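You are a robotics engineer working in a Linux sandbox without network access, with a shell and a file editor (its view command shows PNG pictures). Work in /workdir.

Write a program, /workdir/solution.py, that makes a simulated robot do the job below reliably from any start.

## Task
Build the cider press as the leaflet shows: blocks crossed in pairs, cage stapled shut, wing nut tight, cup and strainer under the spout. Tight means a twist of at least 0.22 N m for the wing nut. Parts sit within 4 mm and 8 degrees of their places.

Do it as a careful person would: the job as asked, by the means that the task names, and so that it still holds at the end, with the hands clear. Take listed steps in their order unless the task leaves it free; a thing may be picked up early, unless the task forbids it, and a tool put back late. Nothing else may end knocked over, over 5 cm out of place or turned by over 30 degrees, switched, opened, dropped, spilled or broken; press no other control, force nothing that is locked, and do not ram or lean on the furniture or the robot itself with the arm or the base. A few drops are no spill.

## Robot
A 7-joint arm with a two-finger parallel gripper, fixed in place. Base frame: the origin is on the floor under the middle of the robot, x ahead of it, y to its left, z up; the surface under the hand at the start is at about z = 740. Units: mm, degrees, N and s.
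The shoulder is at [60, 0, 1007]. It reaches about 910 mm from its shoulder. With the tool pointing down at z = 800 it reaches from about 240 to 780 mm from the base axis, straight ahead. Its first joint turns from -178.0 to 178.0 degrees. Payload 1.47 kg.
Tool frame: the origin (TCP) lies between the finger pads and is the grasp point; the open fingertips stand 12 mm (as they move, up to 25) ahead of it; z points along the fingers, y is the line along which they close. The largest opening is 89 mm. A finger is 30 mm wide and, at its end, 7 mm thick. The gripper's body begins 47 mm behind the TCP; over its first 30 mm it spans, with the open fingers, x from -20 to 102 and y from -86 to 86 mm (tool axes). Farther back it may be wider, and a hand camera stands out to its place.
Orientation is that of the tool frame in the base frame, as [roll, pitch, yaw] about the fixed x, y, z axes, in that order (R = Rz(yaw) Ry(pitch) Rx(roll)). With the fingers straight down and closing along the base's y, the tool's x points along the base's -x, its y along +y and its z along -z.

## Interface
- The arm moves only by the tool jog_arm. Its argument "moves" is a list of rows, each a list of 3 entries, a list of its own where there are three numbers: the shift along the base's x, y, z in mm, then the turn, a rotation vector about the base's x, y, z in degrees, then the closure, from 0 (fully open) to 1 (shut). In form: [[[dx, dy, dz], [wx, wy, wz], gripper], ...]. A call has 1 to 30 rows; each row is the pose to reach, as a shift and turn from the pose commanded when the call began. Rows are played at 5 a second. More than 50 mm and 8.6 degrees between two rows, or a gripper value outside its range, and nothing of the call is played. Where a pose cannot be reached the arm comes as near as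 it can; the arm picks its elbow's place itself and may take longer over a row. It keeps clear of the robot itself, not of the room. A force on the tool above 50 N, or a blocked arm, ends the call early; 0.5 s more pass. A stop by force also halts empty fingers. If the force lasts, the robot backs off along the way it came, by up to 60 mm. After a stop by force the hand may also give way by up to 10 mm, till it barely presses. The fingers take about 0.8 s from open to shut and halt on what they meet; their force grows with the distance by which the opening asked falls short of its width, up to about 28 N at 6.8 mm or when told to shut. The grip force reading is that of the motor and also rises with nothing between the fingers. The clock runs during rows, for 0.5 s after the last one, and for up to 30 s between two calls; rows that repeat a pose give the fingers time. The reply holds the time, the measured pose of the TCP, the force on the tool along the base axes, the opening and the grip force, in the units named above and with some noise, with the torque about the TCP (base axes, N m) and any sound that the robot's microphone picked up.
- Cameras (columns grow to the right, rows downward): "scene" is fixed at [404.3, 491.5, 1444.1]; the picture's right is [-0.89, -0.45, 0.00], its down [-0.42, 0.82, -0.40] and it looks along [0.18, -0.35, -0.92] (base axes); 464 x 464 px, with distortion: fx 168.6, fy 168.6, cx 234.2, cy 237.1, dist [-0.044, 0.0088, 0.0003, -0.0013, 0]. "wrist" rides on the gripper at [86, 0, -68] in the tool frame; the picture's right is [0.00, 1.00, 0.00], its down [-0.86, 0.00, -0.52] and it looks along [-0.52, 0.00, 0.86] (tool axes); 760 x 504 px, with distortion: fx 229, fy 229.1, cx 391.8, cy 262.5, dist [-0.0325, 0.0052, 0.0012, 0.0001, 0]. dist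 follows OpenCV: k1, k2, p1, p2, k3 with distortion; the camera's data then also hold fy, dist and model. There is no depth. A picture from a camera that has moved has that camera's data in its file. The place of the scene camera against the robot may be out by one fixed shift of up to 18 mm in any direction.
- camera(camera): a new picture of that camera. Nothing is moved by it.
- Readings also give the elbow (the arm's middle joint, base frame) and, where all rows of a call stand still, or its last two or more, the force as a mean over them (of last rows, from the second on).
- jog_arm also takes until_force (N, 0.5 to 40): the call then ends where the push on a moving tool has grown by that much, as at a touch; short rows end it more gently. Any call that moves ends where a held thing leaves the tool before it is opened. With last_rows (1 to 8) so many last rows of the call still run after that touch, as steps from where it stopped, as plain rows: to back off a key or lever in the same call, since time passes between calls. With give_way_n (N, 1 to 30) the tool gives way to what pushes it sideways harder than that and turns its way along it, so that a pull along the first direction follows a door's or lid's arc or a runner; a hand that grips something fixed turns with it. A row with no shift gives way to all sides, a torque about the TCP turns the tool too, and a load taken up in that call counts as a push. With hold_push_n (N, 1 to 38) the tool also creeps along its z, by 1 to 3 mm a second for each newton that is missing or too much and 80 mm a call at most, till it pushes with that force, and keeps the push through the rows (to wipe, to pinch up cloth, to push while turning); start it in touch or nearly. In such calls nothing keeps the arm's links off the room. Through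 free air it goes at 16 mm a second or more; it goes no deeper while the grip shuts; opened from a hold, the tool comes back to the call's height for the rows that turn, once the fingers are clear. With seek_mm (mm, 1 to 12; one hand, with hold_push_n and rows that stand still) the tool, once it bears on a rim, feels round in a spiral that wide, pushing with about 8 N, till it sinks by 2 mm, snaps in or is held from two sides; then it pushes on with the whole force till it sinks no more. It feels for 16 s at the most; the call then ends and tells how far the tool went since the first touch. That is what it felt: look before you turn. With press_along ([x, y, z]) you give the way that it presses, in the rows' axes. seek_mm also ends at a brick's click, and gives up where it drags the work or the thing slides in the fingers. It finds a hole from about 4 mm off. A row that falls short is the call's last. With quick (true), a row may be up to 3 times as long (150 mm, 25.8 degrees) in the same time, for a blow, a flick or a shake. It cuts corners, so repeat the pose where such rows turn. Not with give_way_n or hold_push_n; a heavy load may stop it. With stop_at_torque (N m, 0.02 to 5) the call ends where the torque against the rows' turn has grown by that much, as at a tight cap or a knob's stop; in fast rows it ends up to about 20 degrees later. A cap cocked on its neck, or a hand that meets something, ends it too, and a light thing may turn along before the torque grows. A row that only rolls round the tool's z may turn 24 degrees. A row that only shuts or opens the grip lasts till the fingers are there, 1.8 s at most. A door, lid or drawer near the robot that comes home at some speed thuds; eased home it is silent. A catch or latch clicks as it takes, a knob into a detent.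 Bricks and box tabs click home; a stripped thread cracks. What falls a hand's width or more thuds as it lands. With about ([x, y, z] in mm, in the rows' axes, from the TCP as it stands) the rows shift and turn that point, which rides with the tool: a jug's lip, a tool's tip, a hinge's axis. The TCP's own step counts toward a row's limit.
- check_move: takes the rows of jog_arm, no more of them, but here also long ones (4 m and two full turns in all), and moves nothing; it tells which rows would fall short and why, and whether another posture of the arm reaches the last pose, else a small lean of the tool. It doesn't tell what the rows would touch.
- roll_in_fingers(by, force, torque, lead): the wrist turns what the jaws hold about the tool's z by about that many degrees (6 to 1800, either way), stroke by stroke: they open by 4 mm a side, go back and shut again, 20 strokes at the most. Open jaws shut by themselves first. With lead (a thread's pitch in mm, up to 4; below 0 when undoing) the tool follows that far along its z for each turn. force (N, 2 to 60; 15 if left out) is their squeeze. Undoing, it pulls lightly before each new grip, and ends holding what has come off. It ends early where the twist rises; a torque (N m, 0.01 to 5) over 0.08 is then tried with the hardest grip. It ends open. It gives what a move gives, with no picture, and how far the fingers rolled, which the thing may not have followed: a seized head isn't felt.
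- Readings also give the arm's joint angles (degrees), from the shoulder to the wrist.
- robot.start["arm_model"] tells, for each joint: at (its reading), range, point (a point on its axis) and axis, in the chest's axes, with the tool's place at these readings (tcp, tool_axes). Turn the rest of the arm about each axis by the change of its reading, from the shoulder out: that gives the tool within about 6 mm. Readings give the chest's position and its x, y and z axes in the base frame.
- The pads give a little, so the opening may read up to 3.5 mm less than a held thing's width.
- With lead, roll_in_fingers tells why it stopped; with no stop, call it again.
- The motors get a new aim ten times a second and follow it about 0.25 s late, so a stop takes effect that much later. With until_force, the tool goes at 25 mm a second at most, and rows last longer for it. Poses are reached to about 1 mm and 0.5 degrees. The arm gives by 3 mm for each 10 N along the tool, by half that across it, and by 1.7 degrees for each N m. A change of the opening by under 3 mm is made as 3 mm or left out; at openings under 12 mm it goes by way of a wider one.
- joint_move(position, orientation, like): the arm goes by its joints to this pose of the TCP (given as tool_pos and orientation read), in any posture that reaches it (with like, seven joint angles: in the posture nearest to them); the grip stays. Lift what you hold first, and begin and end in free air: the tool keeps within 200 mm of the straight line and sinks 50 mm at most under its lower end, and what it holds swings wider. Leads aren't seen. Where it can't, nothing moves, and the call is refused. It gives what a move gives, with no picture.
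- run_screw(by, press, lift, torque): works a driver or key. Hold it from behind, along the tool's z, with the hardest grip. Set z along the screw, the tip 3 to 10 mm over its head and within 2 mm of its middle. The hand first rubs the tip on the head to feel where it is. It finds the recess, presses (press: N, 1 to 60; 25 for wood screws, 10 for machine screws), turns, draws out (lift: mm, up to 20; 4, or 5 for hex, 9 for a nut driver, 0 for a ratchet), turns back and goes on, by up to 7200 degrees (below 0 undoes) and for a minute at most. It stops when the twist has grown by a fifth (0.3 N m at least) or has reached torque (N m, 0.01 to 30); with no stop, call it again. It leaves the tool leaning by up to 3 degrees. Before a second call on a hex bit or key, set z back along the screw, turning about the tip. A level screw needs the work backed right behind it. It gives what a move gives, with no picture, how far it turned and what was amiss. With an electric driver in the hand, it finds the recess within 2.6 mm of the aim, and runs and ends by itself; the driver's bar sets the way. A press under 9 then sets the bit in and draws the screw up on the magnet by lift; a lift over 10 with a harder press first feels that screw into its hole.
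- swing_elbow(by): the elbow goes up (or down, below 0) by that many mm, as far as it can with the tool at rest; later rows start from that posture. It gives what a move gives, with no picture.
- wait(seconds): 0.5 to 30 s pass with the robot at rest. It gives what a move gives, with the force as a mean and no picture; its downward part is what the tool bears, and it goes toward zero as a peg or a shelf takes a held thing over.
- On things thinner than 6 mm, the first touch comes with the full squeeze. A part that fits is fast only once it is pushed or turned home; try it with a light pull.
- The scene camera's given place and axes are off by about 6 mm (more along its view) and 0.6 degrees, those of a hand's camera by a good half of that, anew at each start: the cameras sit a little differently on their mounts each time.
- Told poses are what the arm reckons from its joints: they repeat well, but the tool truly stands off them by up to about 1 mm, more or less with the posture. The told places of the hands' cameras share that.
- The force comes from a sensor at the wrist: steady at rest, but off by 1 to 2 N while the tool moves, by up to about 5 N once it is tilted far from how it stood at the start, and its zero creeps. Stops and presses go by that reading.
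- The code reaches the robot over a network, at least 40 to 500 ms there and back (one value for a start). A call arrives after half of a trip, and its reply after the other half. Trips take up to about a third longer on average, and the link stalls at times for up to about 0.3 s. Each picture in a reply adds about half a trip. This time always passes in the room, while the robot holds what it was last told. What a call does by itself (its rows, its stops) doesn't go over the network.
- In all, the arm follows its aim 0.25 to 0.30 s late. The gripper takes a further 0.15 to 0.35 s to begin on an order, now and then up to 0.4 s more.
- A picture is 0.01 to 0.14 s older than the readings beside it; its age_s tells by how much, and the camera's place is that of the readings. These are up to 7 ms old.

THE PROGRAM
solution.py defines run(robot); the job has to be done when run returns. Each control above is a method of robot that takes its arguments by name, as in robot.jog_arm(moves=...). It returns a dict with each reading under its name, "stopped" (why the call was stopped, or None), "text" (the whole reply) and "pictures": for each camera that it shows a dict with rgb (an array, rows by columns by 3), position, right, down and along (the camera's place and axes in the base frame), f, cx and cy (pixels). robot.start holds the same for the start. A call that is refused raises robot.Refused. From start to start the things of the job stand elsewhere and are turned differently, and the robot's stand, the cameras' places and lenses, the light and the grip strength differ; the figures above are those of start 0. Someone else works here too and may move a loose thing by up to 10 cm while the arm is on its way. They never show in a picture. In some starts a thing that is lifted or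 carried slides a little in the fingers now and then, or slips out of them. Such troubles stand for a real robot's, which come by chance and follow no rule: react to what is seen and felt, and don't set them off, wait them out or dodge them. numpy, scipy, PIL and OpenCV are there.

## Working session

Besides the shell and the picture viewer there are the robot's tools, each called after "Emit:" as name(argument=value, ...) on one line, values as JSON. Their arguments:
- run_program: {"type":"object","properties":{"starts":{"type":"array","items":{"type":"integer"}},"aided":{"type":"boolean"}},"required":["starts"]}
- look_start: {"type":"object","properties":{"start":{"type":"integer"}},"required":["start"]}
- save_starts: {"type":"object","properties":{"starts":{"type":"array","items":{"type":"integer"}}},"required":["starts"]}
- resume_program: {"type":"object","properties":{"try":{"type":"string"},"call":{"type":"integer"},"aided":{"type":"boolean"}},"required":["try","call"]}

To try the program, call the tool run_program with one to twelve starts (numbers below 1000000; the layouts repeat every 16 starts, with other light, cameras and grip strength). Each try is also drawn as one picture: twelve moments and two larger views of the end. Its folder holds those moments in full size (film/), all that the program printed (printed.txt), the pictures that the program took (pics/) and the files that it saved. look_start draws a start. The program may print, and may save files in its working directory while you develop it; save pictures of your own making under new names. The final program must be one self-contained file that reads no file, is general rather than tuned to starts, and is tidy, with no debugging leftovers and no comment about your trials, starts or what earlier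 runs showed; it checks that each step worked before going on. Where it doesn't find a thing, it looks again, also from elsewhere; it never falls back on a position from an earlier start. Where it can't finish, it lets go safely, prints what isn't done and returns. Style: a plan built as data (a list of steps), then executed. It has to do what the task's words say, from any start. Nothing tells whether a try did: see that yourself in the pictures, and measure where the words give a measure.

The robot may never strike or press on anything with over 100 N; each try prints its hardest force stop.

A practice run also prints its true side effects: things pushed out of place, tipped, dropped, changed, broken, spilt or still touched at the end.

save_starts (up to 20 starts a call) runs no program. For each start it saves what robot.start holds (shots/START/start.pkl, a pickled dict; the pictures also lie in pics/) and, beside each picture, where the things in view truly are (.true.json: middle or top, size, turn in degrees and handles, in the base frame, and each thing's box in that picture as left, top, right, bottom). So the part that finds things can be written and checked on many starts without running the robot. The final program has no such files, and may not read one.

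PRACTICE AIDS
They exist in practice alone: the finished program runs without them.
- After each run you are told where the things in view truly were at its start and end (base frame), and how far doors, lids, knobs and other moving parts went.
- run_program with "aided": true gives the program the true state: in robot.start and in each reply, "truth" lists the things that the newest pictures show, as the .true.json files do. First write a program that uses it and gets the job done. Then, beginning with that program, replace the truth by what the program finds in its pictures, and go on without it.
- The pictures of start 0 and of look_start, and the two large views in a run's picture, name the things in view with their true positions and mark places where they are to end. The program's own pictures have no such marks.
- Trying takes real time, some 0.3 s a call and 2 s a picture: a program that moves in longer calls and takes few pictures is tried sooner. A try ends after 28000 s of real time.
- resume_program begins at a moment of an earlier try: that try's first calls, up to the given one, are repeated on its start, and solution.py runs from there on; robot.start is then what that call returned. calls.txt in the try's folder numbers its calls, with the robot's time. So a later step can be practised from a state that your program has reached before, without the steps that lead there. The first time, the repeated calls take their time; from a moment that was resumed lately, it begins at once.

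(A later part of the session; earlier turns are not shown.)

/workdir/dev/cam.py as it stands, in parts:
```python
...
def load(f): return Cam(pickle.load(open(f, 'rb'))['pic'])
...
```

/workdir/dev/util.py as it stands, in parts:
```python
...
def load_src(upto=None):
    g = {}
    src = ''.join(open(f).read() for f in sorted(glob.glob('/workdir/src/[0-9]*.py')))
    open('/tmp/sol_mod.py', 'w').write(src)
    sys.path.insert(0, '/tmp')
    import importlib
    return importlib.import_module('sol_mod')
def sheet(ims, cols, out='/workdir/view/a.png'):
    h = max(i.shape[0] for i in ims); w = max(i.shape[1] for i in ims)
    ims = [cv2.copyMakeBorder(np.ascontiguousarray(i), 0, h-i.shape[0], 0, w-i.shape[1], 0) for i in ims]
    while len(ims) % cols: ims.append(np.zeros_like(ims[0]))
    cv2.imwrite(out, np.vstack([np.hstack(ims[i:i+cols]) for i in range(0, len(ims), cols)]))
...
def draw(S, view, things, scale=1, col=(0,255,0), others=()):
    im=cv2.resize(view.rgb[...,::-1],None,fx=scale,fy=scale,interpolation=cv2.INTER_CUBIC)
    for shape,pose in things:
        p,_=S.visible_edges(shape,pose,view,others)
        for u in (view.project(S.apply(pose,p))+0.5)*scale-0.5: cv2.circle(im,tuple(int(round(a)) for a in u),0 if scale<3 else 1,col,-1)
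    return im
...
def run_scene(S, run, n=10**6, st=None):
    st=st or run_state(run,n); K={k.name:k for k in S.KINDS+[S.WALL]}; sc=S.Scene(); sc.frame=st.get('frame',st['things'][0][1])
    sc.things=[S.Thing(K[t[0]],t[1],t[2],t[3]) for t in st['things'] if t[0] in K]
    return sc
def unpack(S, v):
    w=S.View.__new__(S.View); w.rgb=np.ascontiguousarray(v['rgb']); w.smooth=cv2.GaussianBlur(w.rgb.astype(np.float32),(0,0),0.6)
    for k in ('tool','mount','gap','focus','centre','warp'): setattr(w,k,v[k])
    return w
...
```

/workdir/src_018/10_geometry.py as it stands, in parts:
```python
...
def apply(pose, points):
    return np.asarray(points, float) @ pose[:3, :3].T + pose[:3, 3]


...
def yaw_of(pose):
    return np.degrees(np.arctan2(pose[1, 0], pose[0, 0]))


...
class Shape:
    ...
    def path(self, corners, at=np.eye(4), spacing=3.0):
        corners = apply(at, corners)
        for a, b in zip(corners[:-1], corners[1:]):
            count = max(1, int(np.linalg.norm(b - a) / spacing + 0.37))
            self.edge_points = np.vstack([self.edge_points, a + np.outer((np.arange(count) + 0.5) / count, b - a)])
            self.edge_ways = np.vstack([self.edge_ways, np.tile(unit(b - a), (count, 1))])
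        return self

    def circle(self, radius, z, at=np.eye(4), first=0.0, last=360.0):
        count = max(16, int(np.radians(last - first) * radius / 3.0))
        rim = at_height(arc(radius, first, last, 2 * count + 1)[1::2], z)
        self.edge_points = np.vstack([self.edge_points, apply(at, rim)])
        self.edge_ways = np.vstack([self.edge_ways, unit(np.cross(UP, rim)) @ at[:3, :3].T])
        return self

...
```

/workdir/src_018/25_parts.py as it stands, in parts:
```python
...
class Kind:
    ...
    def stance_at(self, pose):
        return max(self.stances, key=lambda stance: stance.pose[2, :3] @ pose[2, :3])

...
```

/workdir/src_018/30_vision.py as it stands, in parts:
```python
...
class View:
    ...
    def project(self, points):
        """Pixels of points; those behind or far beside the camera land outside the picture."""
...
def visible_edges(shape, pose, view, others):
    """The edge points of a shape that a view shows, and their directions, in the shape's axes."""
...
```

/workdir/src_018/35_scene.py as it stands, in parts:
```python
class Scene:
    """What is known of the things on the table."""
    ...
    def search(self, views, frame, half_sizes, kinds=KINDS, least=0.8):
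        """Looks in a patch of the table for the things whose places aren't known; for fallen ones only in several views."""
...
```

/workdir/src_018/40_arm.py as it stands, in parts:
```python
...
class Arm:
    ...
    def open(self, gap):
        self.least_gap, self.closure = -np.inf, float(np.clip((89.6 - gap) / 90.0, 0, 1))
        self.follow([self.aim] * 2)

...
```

```bash
cd /workdir && ls runs/018_start30/ | grep -E "^[fk]1[2-5]"; sed -n '/^\[128\]/,/^\[160\]/p' runs/018_start30/log.txt | cut -c1-220; cat dev/pics.py
```

```text
f124_block.jpg
f141_block.jpg
f154_block.jpg
k136_fall.pkl
k141_loc.pkl
k149_fall.pkl
[128]    jog_arm  [580.1 250.5 815.9] F [0.5 0.5 0.2] gap 0.0 stopped in row 10: the held thing left the tool; the commanded pose is now the measured one
[128] SETBACK in skim : it slipped out of the fingers
[128]  LOSE block [578.8 249.8 816.4] t=279
[136]   found block [525.5 266.6 750.5] stance 2 up [-0. 10. -0.] 
[136]  take block [519.3 274.4 750.5] 39 lean 0 -> 0 skew 0 w 20 cost 0.0 RELAY
[140]    jog_arm {'until_force': 10} [507.7 251.2 834.1] F [ 0.  -0.2  0.2] gap 41.2 
[141]    locate block [ 0.  -0.1 -0. ] [0. 0. 0.] sup 0.00
[141] SETBACK in take : the block isn't where it was seen
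[149]   found block [484.7 330.4 749.7] stance 0 up [ 0. -0. 10.] 
[149]  take block [484.7 330.4 739.7] 28 lean 12 -> 12 skew 0 w 22 cost 1.5 
[153]    jog_arm {'until_force': 10} [514.4 346.5 814.5] F [ 0.3 -0.2  0. ] gap 44.4 
[154]    locate block [-1.1 -0.4 -0.5] [-0.1  0.1 -0.4] sup 0.88
[155]    jog_arm {'until_force': 8} [513.9 345.7 769. ] F [ 0.2 -0.2  0.6] gap 44.4 
[157]   gap 22.0 of 22
[157]   route 24 [74, 73, 74, 74, 135, 166, 235, 297]
[159]    swing_elbow {'by': 60} [526.6  46.  900.3] F [-0.2  0.   0.1] gap 22.0 
[161]    swing_elbow {'by': 60} [ 438.5  -93.6 1037. ] F [-0.3 -0.5  0.3] gap 22.0 
[161]   skim True q [  9.  -16.1 -26.  120.3   4.6  77.6  72.9]
[162]    held block [-0.4  0.4 -0.3] [-0.   1.7 -0.7] 
[164]    jog_arm {'until_force': 10} [438.2 -95.  936.1] F [-0.4 -0.4  0.6] gap 22.0 
[165]    held block [-0.   0.3  0. ] [ 0.1  2.3 -0.2] 
[167]    jog_arm {'until_force': 8} [438.5 -94.4 910.2] F [-1.6 -0.5  3.2] gap 22.0 
[167]   lowered, short by [-0.4  0.1 -1.5] [-0.6  0.1  0.1] offset [-0.9 -1.   1.2]
[170]    locate block [-0.1  0.6 -0.1] [-0.  0.  0.] sup 0.89
[171]   placed off [0.5 0.6 0.1] [-0.  0. -0.]
[171] STEP block 2 t=381 real=659
[173]  take block [256.  418.3 739.6] 30 lean 12 -> 12 skew 0 w 22 cost 1.5 
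[177]    jog_arm {'until_force': 10} [285.2 435.3 814.3] F [-0.1 -0.3  0.3] gap 44.0 
[178]    locate block [-0.8 -0.3 -0.6] [-0.1  0.1 -0.3] sup 0.95
[179]    jog_arm {'until_force': 8} [284.3 435.  769.2] F [-0.2 -0.3  0.1] gap 44.0 
[181]   gap 22.0 of 22
[181]   route 27 [74, 72, 73, 73, 73, 131, 219, 297, 298]
[183]    swing_elbow {'by': 60} [389.5 151.5 840.8] F [-0.1  0.   0. ] gap 22.0 
[185]    swing_elbow {'by': 60} [ 382.   -92.4 1037. ] F [-0.2 -0.3  0.4] gap 22.0 
[185]   skim True q [  3.4 -27.  -21.8 129.2   1.6  79.4  73.8]
[186]    held block [-0.2  0.2 -0.1] [ 0.1  0.  -0.1] 
[188]    jog_arm {'until_force': 10} [381.8 -93.1 936.3] F [-0.5 -0.3  0.3] gap 22.0 
[189]    held block [-0.2  0.2 -0.2] [ 0.1 -0.  -0.1] 
[191]    jog_arm {'until_force': 8} [382.3 -93.2 909.5] F [-0.7 -0.4  1.4] gap 22.0 
[191]   lowered, short by [-0.4 -0.2 -0.9] [-0.1  0.3  0.4] offset [-0.7 -0.9  1.1]
[194]    locate block [-0.   0.2  0. ] [ 0.  -0.  -0.2] sup 0.87
[195]   placed off [ 0.8  0.5 -0. ] [ 0.  -0.  -0.6]
[195] STEP block 3 t=430 real=737
[197]  take block [350.8 492.7 739.8] -81 lean 12 -> 12 skew 0 w 22 cost 1.3 
[201]    jog_arm {'until_force': 10} [346.6 526.  815.5] F [-0.4 -0.5 -0.1] gap 44.0 
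[202]    locate block [-0.3  0.8  0.2] [-0.2 -0.  -0.1] sup 0.83
[203]    jog_arm {'until_force': 8} [346.7 526.3 769. ] F [-0.2 -0.7 -0.5] gap 44.0 
[205]   gap 22.0 of 22
[205]   route 28 [75, 72, 72, 72, 72, 73, 135, 180, 268, 298]
[207]    swing_elbow {'by': 60} [449.2 240.  811.8] F [ 0.  -0.1 -0.5] gap 22.0 
[209]    swing_elbow {'by': 60} [ 443.   -33.2 1036.7] F [-0.1  0.  -0.4] gap 22.0 
[209]   skim True q [ 26.   -9.4 -28.2 112.6  -4.4  87.7  -0.8]
[210]    held block [-0.7  0.2 -0.6] [ 0.  0. -0.] 
[212]    jog_arm {'until_force': 10} [443.6 -33.1 955.6] F [-0.6 -0.1 -0.2] gap 22.0 
[213]    held block [-0.7  0.2 -0.6] [0.  0.1 0. ] 
[215]    jog_arm {'until_force': 8} [443.7 -32.2 929.1] F [-0.3 -0.2  1.2] gap 22.0 
[215]   lowered, short by [-0.3 -0.1 -0.9] [ 0.3 -0.   0. ] offset [-1.  -0.8  0.8]
[218]    locate block [-1.3  0.2  0.1] [-0. -0. -0.] sup 0.80
[219]   placed off [-0.8 -0.   0.1] [-0. -0. -0.]
[219] STEP block 4 t=479 real=816
[221]  take block [432.1 468.4 739.9] -80 lean 12 -> 12 skew 0 w 22 cost 1.3 
[225]    jog_arm {'until_force': 10} [428.1 501.8 814.9] F [-0.1 -0.3 -0.3] gap 44.0 
[226]    locate block [-0.  -0.2 -0.5] [-0.1  0.  -0. ] sup 0.67
[227]    jog_arm {'until_force': 8} [427.7 501.4 769.4] F [-0.1 -0.1 -0.2] gap 44.0 
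[229]   gap 22.0 of 22
[229]   route 29 [74, 72, 72, 72, 72, 104, 177, 267, 297, 297]
[230]    jog_arm  [474.8 378.  811.9] F [-0.2 -0.1 -0.1] gap 0.0 stopped in row 8: the held thing left the tool; the commanded pose is now the measured one
[230] SETBACK in skim : it slipped out of the fingers
[230]  LOSE block [473.4 377.1 812.6] t=502
[238]   found block [459.9 392.4 750.7] stance 2 up [-0. 10.  0.] 
[238]  take block [449.9 392.5 750.7] 90 lean -45 -> 45 skew 0 w 20 cost 5.9 RELAY
[242]    jog_arm {'until_force': 10} [460.7 313.2 818.7] F [-0.6 -0.3  1.3] gap 42.0 
[243]    locate block [-0.5 -0.4  0.1] [-0.1  0.  -0.4] sup 0.51
[244]    jog_arm {'until_force': 8} [460.6 361.2 769.7] F [-0.6 -0.5  1.2] gap 42.0 
[247] SETBACK in grasp : the grip on the block failed
[250]   found block [459.9 392.6 750.8] stance 0 up [-0. -0. 10.] 
[250]  take block [459.9 392.6 740.8] 90 lean 12 -> 12 skew 0 w 22 cost 1.3 
[254]    jog_arm {'until_force': 10} [461.3 426.3 816. ] F [ 0.3 -0.5 -0.4] gap 44.8 
[255]    locate block [-0.1  0.8 -0.9] [ 0.   0.  -0.2] sup 0.87
[256]    jog_arm {'until_force': 8} [461.6 426.6 769.6] F [-0.1 -0.6 -0.2] gap 44.8 
[258]   gap 22.0 of 22
[258]   route 25 [75, 72, 72, 72, 134, 199, 262, 297, 297]
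[261]    swing_elbow {'by': 60} [ 443.   -88.3 1037.1] F [-0.1 -0.2 -0.2] gap 22.0 
[261]   skim True q [ 15.1  -7.4 -24.8 111.1  -5.3  87.5  -8.6]
[262]    held block [-0.   0.2 -0. ] [0.2 0.3 0.1] 
[264]    jog_arm {'until_force': 10} [443.6 -88.1 956.6] F [-0.4 -0.2 -0.2] gap 22.0 
[265]    held block [-0.1  0.2 -0. ] [0.3 0.3 0. ] 
[267]    jog_arm {'until_force': 8} [442.6 -88.1 929.8] F [ 0.1 -0.5  0.5] gap 22.0 
[267]   lowered, short by [ 0.4 -0.1 -0.9] [ 0.1  0.  -0.2] offset [-0.9 -0.7  1. ]
[270]    locate block [-0.6  0.2  0. ] [ 0.   0.1 -0.1] sup 0.82
[271]   placed off [-1.   0.2  0.4] [-0.   0.1  0. ]
[271] STEP block 5 t=594 real=971
[273]  take block [660.6 110.9 739.8] -9 lean 12 -> 12 skew 0 w 22 cost 1.3 
[277]    jog_arm {'until_force': 10} [694.6 106.4 814.9] F [-0.2  0.1  0. ] gap 44.0 
[278]    locate block [-1.1  0.3 -0.8] [-0.   0.1 -0.1] sup 0.95
[279]    jog_arm {'until_force': 8} [692.7 106.5 769. ] F [-0.3 -0.2  0.1] gap 44.0 
[281]   gap 22.0 of 22
[281]   route 22 [74, 89, 150, 150, 187, 269, 299, 298]
[283]   skim True q [ -0.5 -30.5   3.2 134.3 -10.7  77.1 -84.9]
[284]    held block [-0.2  0.1 -0.2] [ 0.  -0.  -0.2] 
[285]    jog_arm {'until_force': 10} [381.6 -27.9 976.6] F [ 0.1 -0.5 -0.4] gap 22.0 
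[286]    held block [-0.1  0.1 -0.1] [ 0. -0.  0.] 
[288]    jog_arm {'until_force': 8} [382.3 -27.1 949.2] F [ 0.1 -0.7  1.4] gap 22.0 
[288]   lowered, short by [-0.2 -0.3 -0.6] [-0.   0.2  0. ] offset [-1.6 -0.8  1.1]
[291]    locate block [0.2 0.1 0. ] [ 0.1  0.  -0.1] sup 0.93
[292]   placed off [0.5 0.5 0.1] [ 0.1  0.  -0.1]
[292] STEP block 6 t=638 real=1031
[294]  take block [721.9 354.2 739.8] 21 lean -12 -> -12 skew 0 w 22 cost 1.3 
[298]    jog_arm {'until_force': 10} [692.6 343.9 814.3] F [-0.9 -0.4  0.3] gap 44.0 
[299]    locate block [ 0.2 -0.1 -0.2] [ 0.  -0.  -0.3] sup 1.00
[300]    jog_arm {'until_force': 8} [692.2 343.3 770.1] F [-0.3 -0.6  0. ] gap 44.0 
[302]   gap 22.0 of 22
[302]   route 23 [75, 75, 76, 77, 118, 148, 238, 298]
[304]    swing_elbow {'by': 60} [564.9  71.5 887.7] F [ 0.  -0.5 -0.5] gap 22.0 
[306]    swing_elbow {'by': 60} [ 437.5  -28.3 1037.5] F [ 0.  -0.4 -0.7] gap 22.0 
[306]   skim True q [ 31.1 -21.9 -23.7 125.4 -21.3  77.2 104. ]
[307]    held block [0.3 0.2 0.5] [ 0.2 -0.1 -0. ] 
[308]    jog_arm {'until_force': 10} [437.9 -27.3 977.5] F [-0.2 -0.3 -0.5] gap 22.0 
[309]    held block [0.3 0.3 0.5] [ 0.3 -0.2 -0.1] 
[311]    jog_arm {'until_force': 8} [437.6 -27.5 950.4] F [ 0.1 -0.4  0.4] gap 22.0 
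[311]   lowered, short by [ 0.4  0.2 -1.1] [ 0.1 -0.1  0. ] offset [-0.5 -0.9  1.1]
[314]    locate block [-0.3 -0.1  0.2] [ 0.  -0.  -0.3] sup 0.91
[315]   placed off [-0.5 -0.1  0. ] [ 0.  -0.  -0.3]
[315] STEP cage half 1 t=683 real=1101
[317]  take cage half [ 378.4 -272.8  739.6] -79 lean 0 -> 0 skew 0 w 11.4 cost 3.4 
[321]    jog_arm {'until_force': 10} [ 393.3 -345.2  879.4] F [-0.3 -0.4  0.1] gap 34.0 
[322]    locate cage half [-0.2 -0.2  0. ] [-0.1 -0.  -0. ] sup 0.75
[323]    jog_arm {'until_force': 8} [ 394.4 -345.   833.5] F [-0.1 -0.5  0.1] gap 34.0 
[325]   gap 10.4 of 11.4
[325]   route 32 [139, 137, 137, 208, 213, 230, 294, 314, 314, 314, 297]
[327]    swing_elbow {'by': 60} [ 589.9 -176.5  968.3] F [-0.7 -0.3 -1.6] gap 10.4 
[329]    swing_elbow {'by': 60} [ 445.    74.  1053.1] F [ 0.  -0.1 -1.7] gap 10.4 
[331]    swing_elbow {'by': 60} [ 410.2   88.7 1006.5] F [-0.4 -0.5 -1.6] gap 10.4 
[331]   skim True q [ -0.5 -23.   12.6 132.4   5.3  70.2   9.3]
[332]    held cage half [ 0.5 -0.5 -0.1] [-0.   0.1  0.3] 
[333]    jog_arm {'until_force': 10} [409.9  88.  972.7] F [-0.2 -0.6 -2. ] gap 10.4 
[334]    held cage half [ 0.6 -0.5 -0.1] [0.1 0.  0.4] 
[336]    jog_arm {'until_force': 8} [409.6  13.8 937.7] F [-0.7 -0.7  0.5] gap 10.4 
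[336]   lowered, short by [ 0.5  0.1 -0.5] [ 0.2 -0.3 -0.3] offset [-1.2 -0.4  0.8]
[339]    locate cage half [1.2 0.4 0.3] [ 0.1 -0.1 -0.2] sup 0.76
[340]   placed off [1.1 0.6 0.5] [ 0.1 -0.1  0.1]
[340] STEP cage half 2 t=738 real=1187
[342]  take cage half [561.  -95.6 739.6] 23 lean 12 -> 12 skew 0 w 11.4 cost 3.6 
[346]    jog_arm {'until_force': 10} [629.8 -63.3 881.4] F [-0.3 -0.5 -0.1] gap 34.0 
[347]    locate cage half [-0.1  0.4  0.1] [-0.1 -0.   0. ] sup 0.71
[348]    jog_arm {'until_force': 8} [630.5 -63.2 836.2] F [ 0.  -0.4 -0.1] gap 33.6 
[350]   gap 10.4 of 11.4
[350]   route 22 [142, 142, 143, 143, 202, 233, 233, 235]
[352]    swing_elbow {'by': 60} [ 536.3 -204.9  971.4] F [-0.2 -0.1 -1.8] gap 10.4 
[354]    swing_elbow {'by': 60} [ 413.  -210.2  974.4] F [ 0.1 -0.3 -1.6] gap 10.4 
[354]   skim True q [ -8.4  -3.  -19.  117.5  -6.6  76.3 -25.2]
[355]    held cage half [ 0.   0.8 -0.1] [ 0.5  0.5 -0.9] 
[356]    jog_arm {'until_force': 10} [ 412.7 -209.1  974.4] F [-0.1  0.  -1.7] gap 10.4 
[357]    held cage half [-0.   0.8 -0.1] [ 0.5  0.4 -0.9] 
[359]    jog_arm {'until_force': 8} [ 412.8 -134.6  940.6] F [-0.1 -0.1 -1.6] gap 10.4 
[359]   lowered, short by [-0.2  0.1 -0.2] [-0.1 -0.2  0.2] offset [-1.1 -0.5  1. ]
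[362]    locate cage half [ 0.7 -0.6 -0.4] [-0.1  0.1 -0.2] sup 0.62
[362]    locate cage half [ 0.9 -0.8 -0.8] [-0.2 -0.2 -0.2] sup 0.63
[363]   placed off [ 0.8 -0.7 -0.6] [-0.1  0.1 -0.5]
[363] STEP staple 1 t=787 real=1266
[367]  take staple [ 535.1 -555.6  740.2] -2 lean -10 -> -10 skew 0 w 35 cost 0.1 RELAY
[371]    jog_arm {'until_force': 10} [ 536.1 -553.1  813.6] F [ 0.4 -0.6  0.1] gap 56.8 
[372]    locate staple [0.  0.2 0.3] [-0.  -0.  -0.9] sup 0.79
[373]    jog_arm {'until_force': 8} [ 535.6 -553.2  767.9] F [ 0.5 -0.4  0.1] gap 56.8 
[375]   gap 36.0 of 35
[375]   route 42 [80, 80, 80, 76, 96, 97, 107, 70, 70, 70, 70, 70, 70, 70]
[378]    swing_elbow {'by': 60} [616.8  58.  809.3] F [ 0.1 -0.4 -0.4] gap 36.0 
[380]    swing_elbow {'by': 60} [495.8 293.2 811.8] F [ 0.1 -0.6 -0.6] gap 36.0 
[380]   skim True q [ 13.3  22.8  24.3 117.9 -28.3  40.7  87. ]
[381]    held staple [-0.3 -0.3 -0.4] [ 0.1 -0.2  0.2] 
[382]    jog_arm {'until_force': 10} [495.7 293.2 811.6] F [ 0.1 -0.6 -0.4] gap 36.0 
[383]    held staple [-0.3 -0.3 -0.4] [ 0.  -0.1  0.1] 
[385]    jog_arm {'until_force': 8} [497.1 293.3 768.2] F [ 0.5 -0.8  1.2] gap 36.0 
[385]   lowered, short by [-0.8 -0.4 -1. ] [ 0.1  0.1 -0. ] offset [-0.8 -0.4  0.7]
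[388]    locate staple [-1.9 -0.8  0.1] [-0.  -0.   0.3] sup 0.68
[389]   placed off [-1.1 -0.4  0.1] [-0.  -0.   0.3]
[393]  take staple [495.8 291.7 739.7] 60 lean -55 -> 35 skew 0 w 35 cost 4.7 
[397]    jog_arm {'until_force': 10} [504.4 287.9 812.2] F [-0.2  0.4  0.8] gap 57.2 
[398]    locate staple [ 4.4 -2.5  0.1] [0. 0. 3.] sup 0.64
[399]    jog_arm {'until_force': 8} [509.  285.9 767.2] F [-0.1  0.7  0.9] gap 57.2 
[401]   gap 36.4 of 35
[401]   route 58 [73, 73, 76, 78, 79, 80, 82, 84, 86, 87, 88, 99, 88, 88, 88, 88, 87, 93, 96, 95]
[403]    swing_elbow {'by': 60} [580.  136.3 819.3] F [-0.6  0.4  0.5] gap 36.4 
[405]    swing_elbow {'by': 60} [621.3 -54.5 827. ] F [-0.7 -0.3  0.6] gap 36.4 
[407]    swing_elbow {'by': 60} [ 610.1 -273.4  827.8] F [-0.6 -0.6  0.5] gap 36.4 
[409]    swing_elbow {'by': 60} [ 531.3 -470.2  834.6] F [-0.2 -0.7 -0.2] gap 36.4 
[409]   skim True q [-37.   36.6 -16.4  96.9  63.3  40.3  83.4]
[410]    held staple [2.9 0.4 3.5] [-1.4 -2.8  1.5] SLID
[411]    jog_arm {'until_force': 8} [ 531.3 -470.3  847. ] F [-0.2 -1.  -0.7] gap 36.4 
[412]    held staple [4.9 0.5 1.9] [-1.6  0.2  1.4] SLID
[412] SETBACK in carry : the staple has slid too far in the fingers
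[412]   route 37 [107, 100, 92, 93, 103, 94, 94, 94, 94, 94, 93, 92, 96]
[415]   skim True q [ 17.   19.8   8.6 114.4  -3.9  46.4  27.7]
[416]    held staple [-0.3  0.2 -0.2] [-0.  -0.4  0.2] 
[417]    jog_arm {'until_force': 10} [532.9 221.8 835.4] F [ 0.2 -0.3 -0.4] gap 36.4 
[418]    held staple [-0.3  0.2 -0.2] [-0.  -0.4  0.2] 
[420]    jog_arm {'until_force': 8} [534.  221.6 791.4] F [0.2 0.2 1.6] gap 36.4 
[420]   lowered, short by [-0.8  0.  -0.8] [-0.1  0.1 -0.4] offset [-1.2 -0.6  0.8]
[422]  LOSE staple [532.4 221.6 836.7] t=915
[423]   placed off [ 13.5   1.3 -25. ] [ 43.6 -42.4  84.5]
[430]   found staple [527.1 219.5 746. ] stance 0 up [-0.  0. 10.] 
[434]   found staple [527.9 219.7 746. ] stance 0 up [-0.  0. 10.] 
[434]  take staple [515.1 220.2 740. ] -92 lean 0 -> 0 skew 0 w 35 cost 0.0 RELAY
[438]    jog_arm {'until_force': 10} [517.  220.7 811.3] F [ 0.  -0.4  0.3] gap 56.4 
[439]    locate staple [-1.3 -0.1  0.3] [ 0.   0.  -0.9] sup 0.77
[440]    jog_arm {'until_force': 8} [514.6 220.5 765.8] F [-0.5 -0.1  0.5] gap 56.4 
[442]    jog_arm  [514.8 220.8 811.2] F [-0.5 -0.3  0.1] gap 0.0 stopped in row 4: the held thing left the tool; the commanded pose is now the measured one
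[442] SETBACK in grasp : it slipped out of the fingers
[442]  LOSE staple [513.4 220.3 811.9] t=960
[450]   found staple [520.3 224.  746.2] stance 0 up [ 0.  0. 10.] 
[454]   found staple [520.8 224.5 746.2] stance 0 up [ 0.  0. 10.] 
[454]  take staple [508.4 221.5 740.2] -76 lean -55 -> 35 skew 0 w 35 cost 11.2 
[458]    jog_arm {'until_force': 10} [446.6 207.1 807.3] F [-0.4 -0.7  0.6] gap 56.0 
[459]    locate staple [-0.3 -0.6  0.2] [0.  0.  0.7] sup 0.77
[460]    jog_arm {'until_force': 8} [501.  219.3 768.1] F [-0.5 -0.7  0.5] gap 56.0 
[462]   gap 36.0 of 35
[462]   route 38 [70, 73, 75, 137, 139, 141, 171, 149, 148, 127, 91, 98, 97]
[464]    swing_elbow {'by': 60} [640.8 -22.8 858.6] F [-0.1 -0.9 -0.7] gap 36.0 
[466]    swing_elbow {'by': 60} [ 625.6 -337.1  836.2] F [ 0.  -0.7 -0.8] gap 36.0 
[468]    swing_elbow {'by': 60} [ 531.7 -469.8  834.6] F [ 0.3 -0.5 -0.4] gap 36.0 
[468]   skim True q [-36.2  36.7 -17.3  96.8  63.4  40.4  83.9]
[469]    held staple [-0.1  0.2 -0.4] [-0.3  0.1  0.2] 
[470]    jog_arm {'until_force': 10} [ 531.8 -469.6  825.4] F [-0.2 -0.7 -0.1] gap 36.0 
[471]    held staple [-0.2  0.  -0.3] [-0.4 -0.2  0.3] 
[473]    jog_arm {'until_force': 8} [ 531.5 -470.4  803.7] F [-0.1 -0.7 -0.6] gap 36.0 
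[473]   lowered, short by [-0.6  0.4 -0.8] [-0.2 -0.1 -0.1] offset [-1.2 -1.2  1. ]
[476]    locate staple [-3.  -0.6 -0. ] [-0.  -0.   0.8] sup 1.00
[477]   placed off [-2.5 -0.6  0.2] [-0.  -0.   0.9]
[477]  take staple [ 555.5 -472.1  781.2] 91 lean 0 -> 0 skew 0 w 35 cost 0.9 
[481]    jog_arm {'until_force': 10} [ 557.2 -471.1  836.4] F [0.3 0.  0.5] gap 57.2 
[482]    locate staple [1.9 0.3 0.3] [0.  0.  0.1] sup 0.43
[483]    jog_arm {'until_force': 8} [ 558.  -470.8  798.8] F [-0.2 -0.1  0.6] gap 57.2 
[485]   gap 36.0 of 35
[485]   route 21 [104, 104, 94, 94, 114, 204, 270]
[487]   skim True q [-14.9  -4.9   7.  115.4   0.7  69.4  -8.5]
[488]    held staple [-0.5 -0.  -0.5] [ 0.4  0.1 -0.6] 
[489]    jog_arm {'until_force': 10} [508.3 -60.7 992.1] F [-0.3 -0.2 -0.2] gap 36.0 
[490]    held staple [ 0.3 -0.   0.1] [-0.1  0.8  0.1] 
[492]    jog_arm {'until_force': 8} [509.2 -61.1 961.3] F [-1.9 -0.2  6.5] gap 36.0 
[492]   lowered, short by [-1.1 -0.  -4.7] [0.1 0.2 0.1] offset [-1.2 -0.3  1. ]
[495]    locate staple [-0.  -0.5 -0. ] [0.  0.  0.4] sup 0.66
[495]    locate staple [3.3 0.1 0.9] [ 0.3 -0.9  0. ] sup 0.72
[496]   placed off [ 0.8 -0.2  0. ] [0.  0.  0.2]
[496] STEP staple 2 t=1080 real=1738
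[500]  take staple [ 421.2 -627.3  740.3] 161 lean -50 -> 40 skew 0 w 35 cost 6.2 
[504]    jog_arm {'until_force': 10} [ 424.6 -619.5  813.6] F [ 0.6  0.1 -1.2] gap 57.2 
[505]    locate staple [0.6 0.7 0.2] [ 0.  -0.  -0.3] sup 0.59
[506]    jog_arm {'until_force': 8} [ 425.2 -618.3  768.6] F [ 1.1  0.  -1.4] gap 57.2 
[508]   gap 36.0 of 35
[508]   route 22 [74, 78, 85, 89, 91, 97, 98, 94]
[510]    swing_elbow {'by': 60} [ 421.7 -445.4  833.5] F [-0.2 -0.2 -0.2] gap 36.0 
[512]    swing_elbow {'by': 60} [ 482.  -471.2  833.3] F [-0.4 -0.4 -0.6] gap 36.0 
[512]   skim True q [-70.9  31.9  18.7 107.   52.9  29.4  78.8]
[513]    held staple [0.3 0.1 0.2] [-0.  -0.1  0.1] 
[514]    jog_arm {'until_force': 10} [ 482.5 -470.2  825.5] F [-0.3 -0.5 -0.5] gap 36.0 
[515]    held staple [0.3 0.2 0.2] [-0. -0.  0.] 
[517]    jog_arm {'until_force': 8} [ 483.1 -470.5  802.3] F [-0.5 -0.6 -0.3] gap 36.0 
[517]   lowered, short by [-0.2  0.3  0.4] [-0.   0.1 -0.2] offset [-1.2 -1.3  0.6]
[520]    locate staple [-1.8  0.3  0. ] [-0. -0.  0.] sup 0.93
[521]   placed off [-1.6  0.1 -0.1] [-0.  -0.   0.2]
[521]  take staple [ 509.3 -471.2  780.9] 90 lean 12 -> 12 skew 0 w 35 cost 1.0 
[525]    jog_arm {'until_force': 10} [ 501.3 -469.6  838.4] F [0.  0.3 0.1] gap 57.2 
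[526]    locate staple [ 1.8 -0.3  0.4] [ 0. -0. -0.] sup 0.51
[527]    jog_arm {'until_force': 8} [ 502.5 -471.2  801.7] F [-0.2  0.2  0.5] gap 57.2 
[529]   gap 36.0 of 35
[529]   route 22 [107, 107, 97, 113, 203, 272, 272, 272]
[532]    swing_elbow {'by': 60} [ 316.6  -60.7 1012.2] F [-0.3 -0.2 -0.3] gap 36.0 
[532]   skim True q [-26.5 -33.1  12.1 137.2   3.1  86.8 -18. ]
[533]    held staple [ 0.2 -0.1  0.2] [-0.7 -0.7  0.6] 
[534]    jog_arm {'until_force': 10} [316.5 -61.3 996.4] F [-0.2  0.1 -0.7] gap 36.0 
[535]    held staple [ 0.3 -0.1  0.2] [-0.4 -0.   0.7] 
[537]    jog_arm {'until_force': 8} [316.4 -60.6 960.5] F [-0.6  0.4  2.4] gap 36.0 
[537]   lowered, short by [ 0.2 -0.2 -1.2] [-0.1 -0.1 -0.1] offset [-1.1 -0.2  0.7]
[540]    locate staple [-0.8 -1.1  0.1] [ 0.  -0.  -0.1] sup 0.66
[540]    locate staple [ 0.8 -1.2  0.9] [-0.4 -1.7 -0.6] sup 0.82
[541]   placed off [ 0.4 -0.4  2. ] [-0.3 -1.6 -0.3]
[541] STEP pressure plate t=1169 real=1871
[543]  take pressure plate [ 396.9 -498.9  739.4] -90 lean 0 -> 0 skew 0 w 31.4 cost 0.0 
[547]    jog_arm {'until_force': 10} [ 398.  -498.3  816.7] F [-0.2  0.   0.2] gap 53.2 
[548]    locate pressure plate [-0.   0.4 -0.3] [0.1 0.  0. ] sup 0.81
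[549]    jog_arm {'until_force': 8} [ 397.8 -497.2  770.7] F [-0.1 -0.2  0. ] gap 53.2 
[551]   gap 31.6 of 31.4
[551]   route 22 [84, 84, 75, 129, 219, 266, 300, 301]
[554]    swing_elbow {'by': 60} [ 409.8  -60.4 1040. ] F [-0.3  0.1 -3.1] gap 31.6 
[554]   skim True q [-33.6 -26.   19.4 128.4   8.6  76.3  72.1]
[555]    held pressure plate [ 0.1  0.  -0.1] [-0.4 -0.4 -0. ] 
[556]    jog_arm {'until_force': 10} [ 409.5  -60.1 1033.4] F [-0.2  0.  -2.7] gap 31.6 
[557]    held pressure plate [ 0.2  0.  -0.2] [-0.4 -0.4 -0. ] 
[559]    jog_arm {'until_force': 8} [409.3 -60.1 971.5] F [-0.2  0.2 -3.1] gap 31.6 
[559]   lowered, short by [-0.1 -0.2  0. ] [ 0.  -0.2 -0. ] offset [-1.1 -1.   0.8]
[562]    locate pressure plate [ 0.5 -0.7 -0.1] [-0.  0.  0.] sup 0.82
[563]   placed off [ 0.1 -0.5  0.1] [-0.  -0.   0.1]
[563] STEP washer t=1212 real=1938
[565]  take washer [ 275.7 -560.6  748. ] -90 lean 0 -> 0 skew 0 w 35.2 cost 0.0 
[569]    jog_arm {'until_force': 10} [ 276.6 -560.7  813.4] F [-0.1  0.2  0.3] gap 57.2 
[570]    locate washer [-0.1  0.6 -1. ] [ 0.  0. -0.] sup 0.64
[571]    jog_arm {'until_force': 8} [ 276.3 -559.2  768. ] F [-0.4 -0.1  0.2] gap 57.2 
[573]   gap 34.4 of 35.2
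[573]   route 25 [79, 66, 66, 66, 66, 152, 242, 292, 292]
[576]    swing_elbow {'by': 60} [ 409.1  -60.9 1032.2] F [ 0.   0.1 -0.4] gap 34.4 
[576]   skim True q [-34.5 -26.2  20.  129.7   9.3  75.1  71.5]
[577]    held washer [-0.2  0.2 -0.2] [-0.1 -0.  -0. ] 
[578]    jog_arm {'until_force': 10} [ 409.8  -60.2 1022.1] F [ 0.   0.1 -0.3] gap 34.4 
[579]    held washer [-0.2  0.2 -0.2] [-0.1  0.1 -0. ] 
[581]    jog_arm {'until_force': 8} [410.3 -61.6 979. ] F [-0.3  0.   2.3] gap 33.2 
[581]   lowered, short by [-0.4  0.7 -1.2] [ 0.1 -0.   0.1] offset [-1.2 -0.9  0.9]
[584]    locate washer [-0.1  0.1  0.1] [0. 0. 0.] sup 0.75
[585]   placed off [ 0.3 -0.4  0.1] [ 0.  -0.  -0.1]
[585] STEP wing nut t=1253 real=2010
[587]  take wing nut [ 240.1 -636.6  739.9] -84 lean 0 -> 0 skew 0 w 29.6 cost 0.1 
[591]    jog_arm {'until_force': 10} [ 240.2 -635.9  812. ] F [0.1 0.2 0.5] gap 51.2 
[592]    locate wing nut [-0.1 -0.  -0.3] [-0.  -0.   0.5] sup 0.76
[593]    jog_arm {'until_force': 8} [ 241.2 -635.5  766.6] F [-0.1  0.6 -0.1] gap 51.2 
[595]   gap 30.0 of 29.6
[595]   route 29 [72, 69, 69, 69, 70, 70, 155, 245, 288, 295]
[598]    swing_elbow {'by': 60} [ 408.9  -60.2 1034.7] F [ 0.2  0.2 -1.2] gap 30.0 
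[598]   skim True q [-21.1 -24.6   9.2 129.3   4.3  75.1  76.4]
[599]    held wing nut [-0.1  0.3  0. ] [ 0.2 -0.4  0.3] 
[600]    jog_arm {'until_force': 10} [ 409.3  -60.4 1028.8] F [ 0.1  0.4 -1.4] gap 30.0 
[601]    held wing nut [-0.1  0.3 -0. ] [ 0.2 -0.3  0.3] 
[603]    jog_arm {'until_force': 8} [ 410.2  -60.1 1000.4] F [0.6 1.1 1. ] gap 30.0 
[603]   lowered, short by [-0.3 -0.4 -0.5] [ 0.2  0.  -0.1] offset [-0.8 -0.9  0.8]
[606]    locate wing nut [-0.   0.3  0.1] [ 0.   0.1 -0.4] sup 0.74
[607]   placed off [0.5 0.9 0.1] [ 0.   0.1 -0.3]
[607] STEP wing nut tight t=1297 real=2079
[610]    jog_arm {'until_force': 10} [ 410.4  -60.6 1030.5] F [ 0.1  0.7 -0.2] gap 75.2 
[611]    locate wing nut [ 0.  -0.2  0.7] [ 0.1  0.4 -0.6] sup 0.64
[613]    jog_arm {'until_force': 10} [ 410.2  -60.6 1000.3] F [ 0.3  0.6 -0.1] gap 75.2 
[615]    jog_arm {'stop_at_torque': 0.15} [410.  -60.3 999.4] F [-0.5  0.1  0. ] gap 30.0 
[617]    locate wing nut [ 0.5  0.1 -0. ] [ 0.1 -0.2  0.1] sup 0.65
[619]    jog_arm {'until_force': 10} [410.7 -60.4 999.8] F [0.2 0.1 0.2] gap 75.6 
[621]    jog_arm {'stop_at_torque': 0.15} [410.  -60.3 998.9] F [0.  0.2 2.6] gap 30.0 
[623]    locate wing nut [-0.4  0.3 -0.5] [ 0.7 -0.3  0.3] sup 0.66
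[625]    jog_arm {'until_force': 10} [409.8 -59.8 998.3] F [0.3 0.2 0. ] gap 75.2 
[627]    jog_arm {'stop_at_torque': 0.15} [410.  -60.8 997.5] F [ 2.6 -1.3 -0.4] gap 30.0 
[629]    locate wing nut [-0.1  0.8  0.4] [ 0.5 -0.2 -0.2] sup 0.65
[631]    jog_arm {'until_force': 10} [410.4 -59.4 998.7] F [ 0.1  0.2 -0.2] gap 75.6 
[633]    jog_arm {'stop_at_torque': 0.15} [409.9 -60.9 997.6] F [-3.  -1.8  3. ] gap 30.0 
[635]    locate wing nut [-0.   0.7 -0.9] [ 0.6 -0.3 -0.2] sup 0.66
[637]    jog_arm {'until_force': 10} [410.6 -59.7 996.3] F [ 0.3  0.7 -0.3] gap 75.6 
[639]    jog_arm {'stop_at_torque': 0.15} [409.9 -61.1 995.5] F [-2.6 -1.2  0.3] gap 30.0 
[641]    locate wing nut [-0.1  0.6  0.4] [ 0.5 -0.1 -0.4] sup 0.60
[643]    jog_arm {'until_force': 10} [410.  -60.5 996.3] F [-0.2  0.5 -0.2] gap 76.0 
[645]    jog_arm {'stop_at_torque': 0.15} [410.1 -60.2 995.2] F [0.4 0.8 0. ] gap 30.0 
[647]    locate wing nut [-0.2  0.1 -0.5] [ 0.7 -0.   0.3] sup 0.65
[649]    jog_arm {'until_force': 10} [410.  -60.3 995. ] F [ 0.2  0.5 -0.3] gap 74.8 
[651]    jog_arm {'stop_at_torque': 0.15} [410.  -60.5 994. ] F [0.  0.3 2.5] gap 30.0 
[653]    locate wing nut [-0.3  0.  -0.2] [ 0.3 -0.3 -0.9] sup 0.61
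[655]    jog_arm {'until_force': 10} [410.5 -60.5 993.6] F [ 0.   0.5 -0.4] gap 75.2 
[657]    jog_arm {'stop_at_torque': 0.15} [410.  -60.2 992.7] F [0.3 0.5 0.2] gap 30.0 
[659]    locate wing nut [-0.2  0.3  0.5] [ 0.3 -0.4 -0.1] sup 0.62
[661]    jog_arm {'until_force': 10} [410.3 -60.1 993. ] F [ 0.3  0.8 -0.3] gap 75.6 
[663]    jog_arm {'stop_at_torque': 0.15} [410.1 -60.5 992. ] F [-0.6 -1.5 -0.6] gap 30.0 
[665]    locate wing nut [0.1 0.2 0.3] [ 0.6 -0.5  0.4] sup 0.63
[667]    jog_arm {'until_force': 10} [410.1 -60.8 992.3] F [ 0.7  0.6 -0.2] gap 75.6 
[669]    jog_arm {'stop_at_torque': 0.15} [410.  -60.1 991.2] F [ 2.3  0.2 -0.1] gap 30.0 
[671]    locate wing nut [-0.2  0.1  0. ] [ 0.5 -0.6  0.3] sup 0.64
[673]    jog_arm {'until_force': 10} [410.6 -61.1 990.9] F [-0.3  0.5 -0.1] gap 75.6 
[675]    jog_arm {'stop_at_torque': 0.15} [410.2 -60.1 990.1] F [ 0.5  0.6 -0.5] gap 30.0 
[677]    locate wing nut [-0.6 -0.1  0. ] [ 0.6 -0.6  0.2] sup 0.60
[679]    jog_arm {'until_force': 10} [410.5 -60.7 990.1] F [ 0.   0.4 -0.2] gap 75.6 
[681]    jog_arm {'stop_at_torque': 0.15} [410.1 -60.2 989.1] F [0.2 0.5 0.1] gap 30.0 stopped in row 19: the torque grew by the amount asked; the commanded pose is now the measured one
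[696]   wring True idle -0.01 twist 0.40
[698]    locate wing nut [ 0.3 -0.   0.4] [-0.5 -0.4 23. ] sup 0.61
[700] STEP cup t=1479 real=2469
[702]  take cup [245.5 -80.9 740.2] -166 lean -48 -> -48 skew 0 w 54 cost 6.6 RELAY
[706]    jog_arm {'until_force': 10} [ 220.6 -129.5  842.6] F [-0.4  0.4  0.9] gap 75.2 
[707]    locate cup [-0.4  0.3  0. ] [ 0.1 -0.   0.3] sup 0.85
[708]    jog_arm {'until_force': 8} [243.9 -83.5 796.8] F [-0.4  0.9  0.9] gap 75.2 
[710]   gap 53.6 of 54
[710]   route 30 [120, 172, 237, 287, 335, 335, 335, 291, 206, 116]
[712]    swing_elbow {'by': 60} [ 388.1  -53.9 1074.5] F [-0.3  1.1 -0.3] gap 53.6 
[714]    swing_elbow {'by': 60} [536.7 228.5 841.8] F [-0.2  1.7 -0.7] gap 53.6 
[714]   skim True q [   4.8   42.6    7.1   83.6   31.9   87.1 -138.1]
[715]    held cup [ 0.1  0.2 -0.2] [-0.2  0.1  0.6] 
[716]    jog_arm {'until_force': 10} [536.6 228.5 841.4] F [ 0.2  1.1 -0.4] gap 53.6 
[717]    held cup [ 0.1  0.2 -0.3] [-0.1  0.1  0.5] 
[719]    jog_arm {'until_force': 8} [535.  228.6 796.9] F [-0.1  1.5 -0.2] gap 53.6 
[719]   lowered, short by [ 0.5 -0.1 -0. ] [-0.2 -0.1 -0.1] offset [-1.  -1.1  0.8]
[722]    locate cup [0.5 0.1 0.1] [0.  0.  0.3] sup 0.94
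[723]   placed off [-0.   0.3  0.1] [0.  0.  0.5]
[723]  take cup [531.2 231.  740.1] -90 lean 12 -> 12 skew 0 w 54 cost 0.2 
[727]    jog_arm {'until_force': 10} [532.1 230.2 841.2] F [-0.3  0.9  0.2] gap 75.2 
[728]    locate cup [-0.   0.1  0.1] [ 0.2 -0.  -0. ] sup 0.86
[729]    jog_arm {'until_force': 8} [532.  230.5 795.8] F [0.1 0.5 0.3] gap 75.2 
[731]   gap 54.0 of 54
[731]   route 31 [101, 98, 99, 99, 99, 99, 99, 99, 99, 189, 189]
[734]    swing_elbow {'by': 60} [ 423.2 -223.7  927.4] F [ 0.   0.5 -0.4] gap 54.0 
[736]    swing_elbow {'by': 60} [ 409.5 -226.   927.5] F [ 0.   0.6 -0.7] gap 54.0 
[736]   skim True q [-18.5  -2.2 -19.  125.2   9.8  64.6  48. ]
[737]    held cup [ 0.3  0.2 -0.1] [ 0.  -0.   0.2] 
[739]    jog_arm {'until_force': 10} [ 409.3 -225.6  851.1] F [-0.2  0.8 -0.6] gap 54.0 
[740]    held cup [ 0.3  0.2 -0.1] [0.1 0.  0.1] 
[742]    jog_arm {'until_force': 8} [ 410.3 -194.5  812.3] F [0.  0.  1.7] gap 54.0 
[742]   lowered, short by [-0.6  0.9 -0.9] [ 0.3  0.3 -0.3] offset [-0.8 -1.4  1.1]
[745]    locate cup [-0.9  1.1  0.1] [0.1 0.1 0.4] sup 0.94
[746]   placed off [ 0.  -0.3  0.4] [0.1 0.1 0.7]
[746] STEP strainer t=1588 real=2657
[748]  take strainer [ 246.2 -450.8  739.9] -90 lean 12 -> 12 skew 0 w 58 cost 0.2 
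[752]    jog_arm {'until_force': 10} [ 247.  -451.6  812.1] F [-0.2  0.5  0.5] gap 79.2 
[753]    locate strainer [ 0.2  0.5 -0.1] [ 0.1  0.1 -0. ] sup 0.94
[754]    jog_arm {'until_force': 8} [ 247.3 -451.6  766.9] F [-0.2  0.7  0.5] gap 79.2 
[756]   gap 58.0 of 58
[756]   route 14 [72, 70, 70, 104, 152]
[757]   skim True q [-48.4   0.8  10.8 128.2  11.3  58.8  45.9]
[758]    held strainer [-0.4  0.2 -0.2] [ 0.1 -0.  -0. ] 
[759]    jog_arm {'until_force': 10} [ 409.5 -226.9  859.2] F [-0.2  0.9  0.1] gap 58.0 
[760]    held strainer [-0.4  0.2 -0.2] [ 0.1  0.  -0. ] 
[762]    jog_arm {'until_force': 8} [ 409.7 -193.8  830.3] F [0.  0.5 0.3] gap 58.0 
[762]   lowered, short by [ 0.  -0.4 -0.6] [-0.2  0.4 -0. ] offset [-0.7 -0.8  0.9]
[765]    locate strainer [-0.1 -0.6 -0.5] [-0.1  0.  -0. ] sup 0.77
[766]   placed off [ 0.2 -0.  -0.5] [-0.1  0.   0. ]
[766] END real=2732
# usage: pics.py run n1 n2 ... : the wrist pictures of these calls
import sys; sys.path.insert(0,'/workdir/dev')
from util import *
S=load_src(); ims=[]
for a in sys.argv[1:]:
    if '_start' in a: run=a; continue
    im=np.ascontiguousarray(run_view(S,run,int(a)).rgb[...,::-1]); cv2.putText(im,run+' '+a,(4,16),0,0.5,(0,0,255),2); ims.append(im)
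sheet(ims,2)
```

```bash
cd /workdir && cat > dev/t_k.py <<'E'
# usage: t_k.py run kNNN_fall.pkl : the views of a search for a fallen thing, with what is then found
import sys; sys.path.insert(0,'/workdir/dev')
from util import *
S=load_src(); np.set_printoptions(precision=1,suppress=True,linewidth=190)
d=pickle.load(open(f'/workdir/runs/{sys.argv[1]}/{sys.argv[2]}','rb')); views=[unpack(S,v) for v in d['views']]
sc=run_scene(S,None,st=d['state']); lost=[t for t in sc.things if not t.sure]
for t in lost:
    t.fallen=True; t.haunts=next((h for n,h in d['haunts'] if n==t.kind.name),())
print('lost',[(t.kind.name,t.middle) for t in lost])
_c=S.Scene.candidates
def cands(s,kind,lying,chart,least,fallen):
    for m,p in _c(s,kind,lying,chart,least,fallen):
        print('   cand %.2f'%m,kind.name,S.apply(p,kind.shape.middle),round(S.yaw_of(p)),'stance',kind.stances.index(kind.stance_at(p))); yield m,p
S.Scene.candidates=cands
sc.search(views,d['frame'],d['half'],list({t.kind for t in lost}))
print('found',[(t.kind.name,t.middle,t.sure) for t in lost])
ims=[]
for v in views[:4]:
    im=draw(S,v,[t.body for t in sc.things if t.kind is not S.WALL and t not in lost],1,(0,255,0))
    for t in lost:
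        p,_=S.visible_edges(*t.body,v,[])
        for u in v.project(S.apply(t.pose,p)): cv2.circle(im,tuple(int(round(a)) for a in u),0,(0,0,255),-1)
    ims.append(im)
sheet(ims,2)
E
python3 dev/t_k.py 018_start30 k136_fall.pkl
```

```text
lost [('block', array([578.8, 249.8, 750. ]))]
   cand 1.20 block [525.5 266.6 749.8] 39 stance 0
   cand 1.09 block [660.5 111.9 749.8] 171 stance 0
   cand 1.11 block [525.2 267.1 749.6] 39 stance 0
   cand 1.12 block [721.7 355.2 749.5] 21 stance 0
   cand 0.89 block [506.    3.7 765.9] 90 stance 0
   cand 0.94 block [418.8  45.1 857.3] 0 stance 0
   cand 0.98 block [428.6  45.6 873.3] 0 stance 0
   cand 0.97 block [437.8  46.1 889.2] 0 stance 0
   cand 1.03 block [450.   46.6 909.3] 0 stance 0
   cand 0.80 block [422.8 -49.1 909.3] 0 stance 0
   cand 0.96 block [457.4  47.2 929.3] 0 stance 0
   cand 0.84 block [444.7 -15.4 926.8] 1 stance 0
   cand 0.87 block [437.8 -36.6 918.5] -1 stance 0
   cand 0.96 block [474.   47.8 949.3] 0 stance 0
   cand 0.82 block [447.2 -33.  949.3] 0 stance 0
   cand 1.23 block [525.5 266.6 750.5] 39 stance 2
found [('block', array([525.5, 266.6, 750.5]), True)]
```

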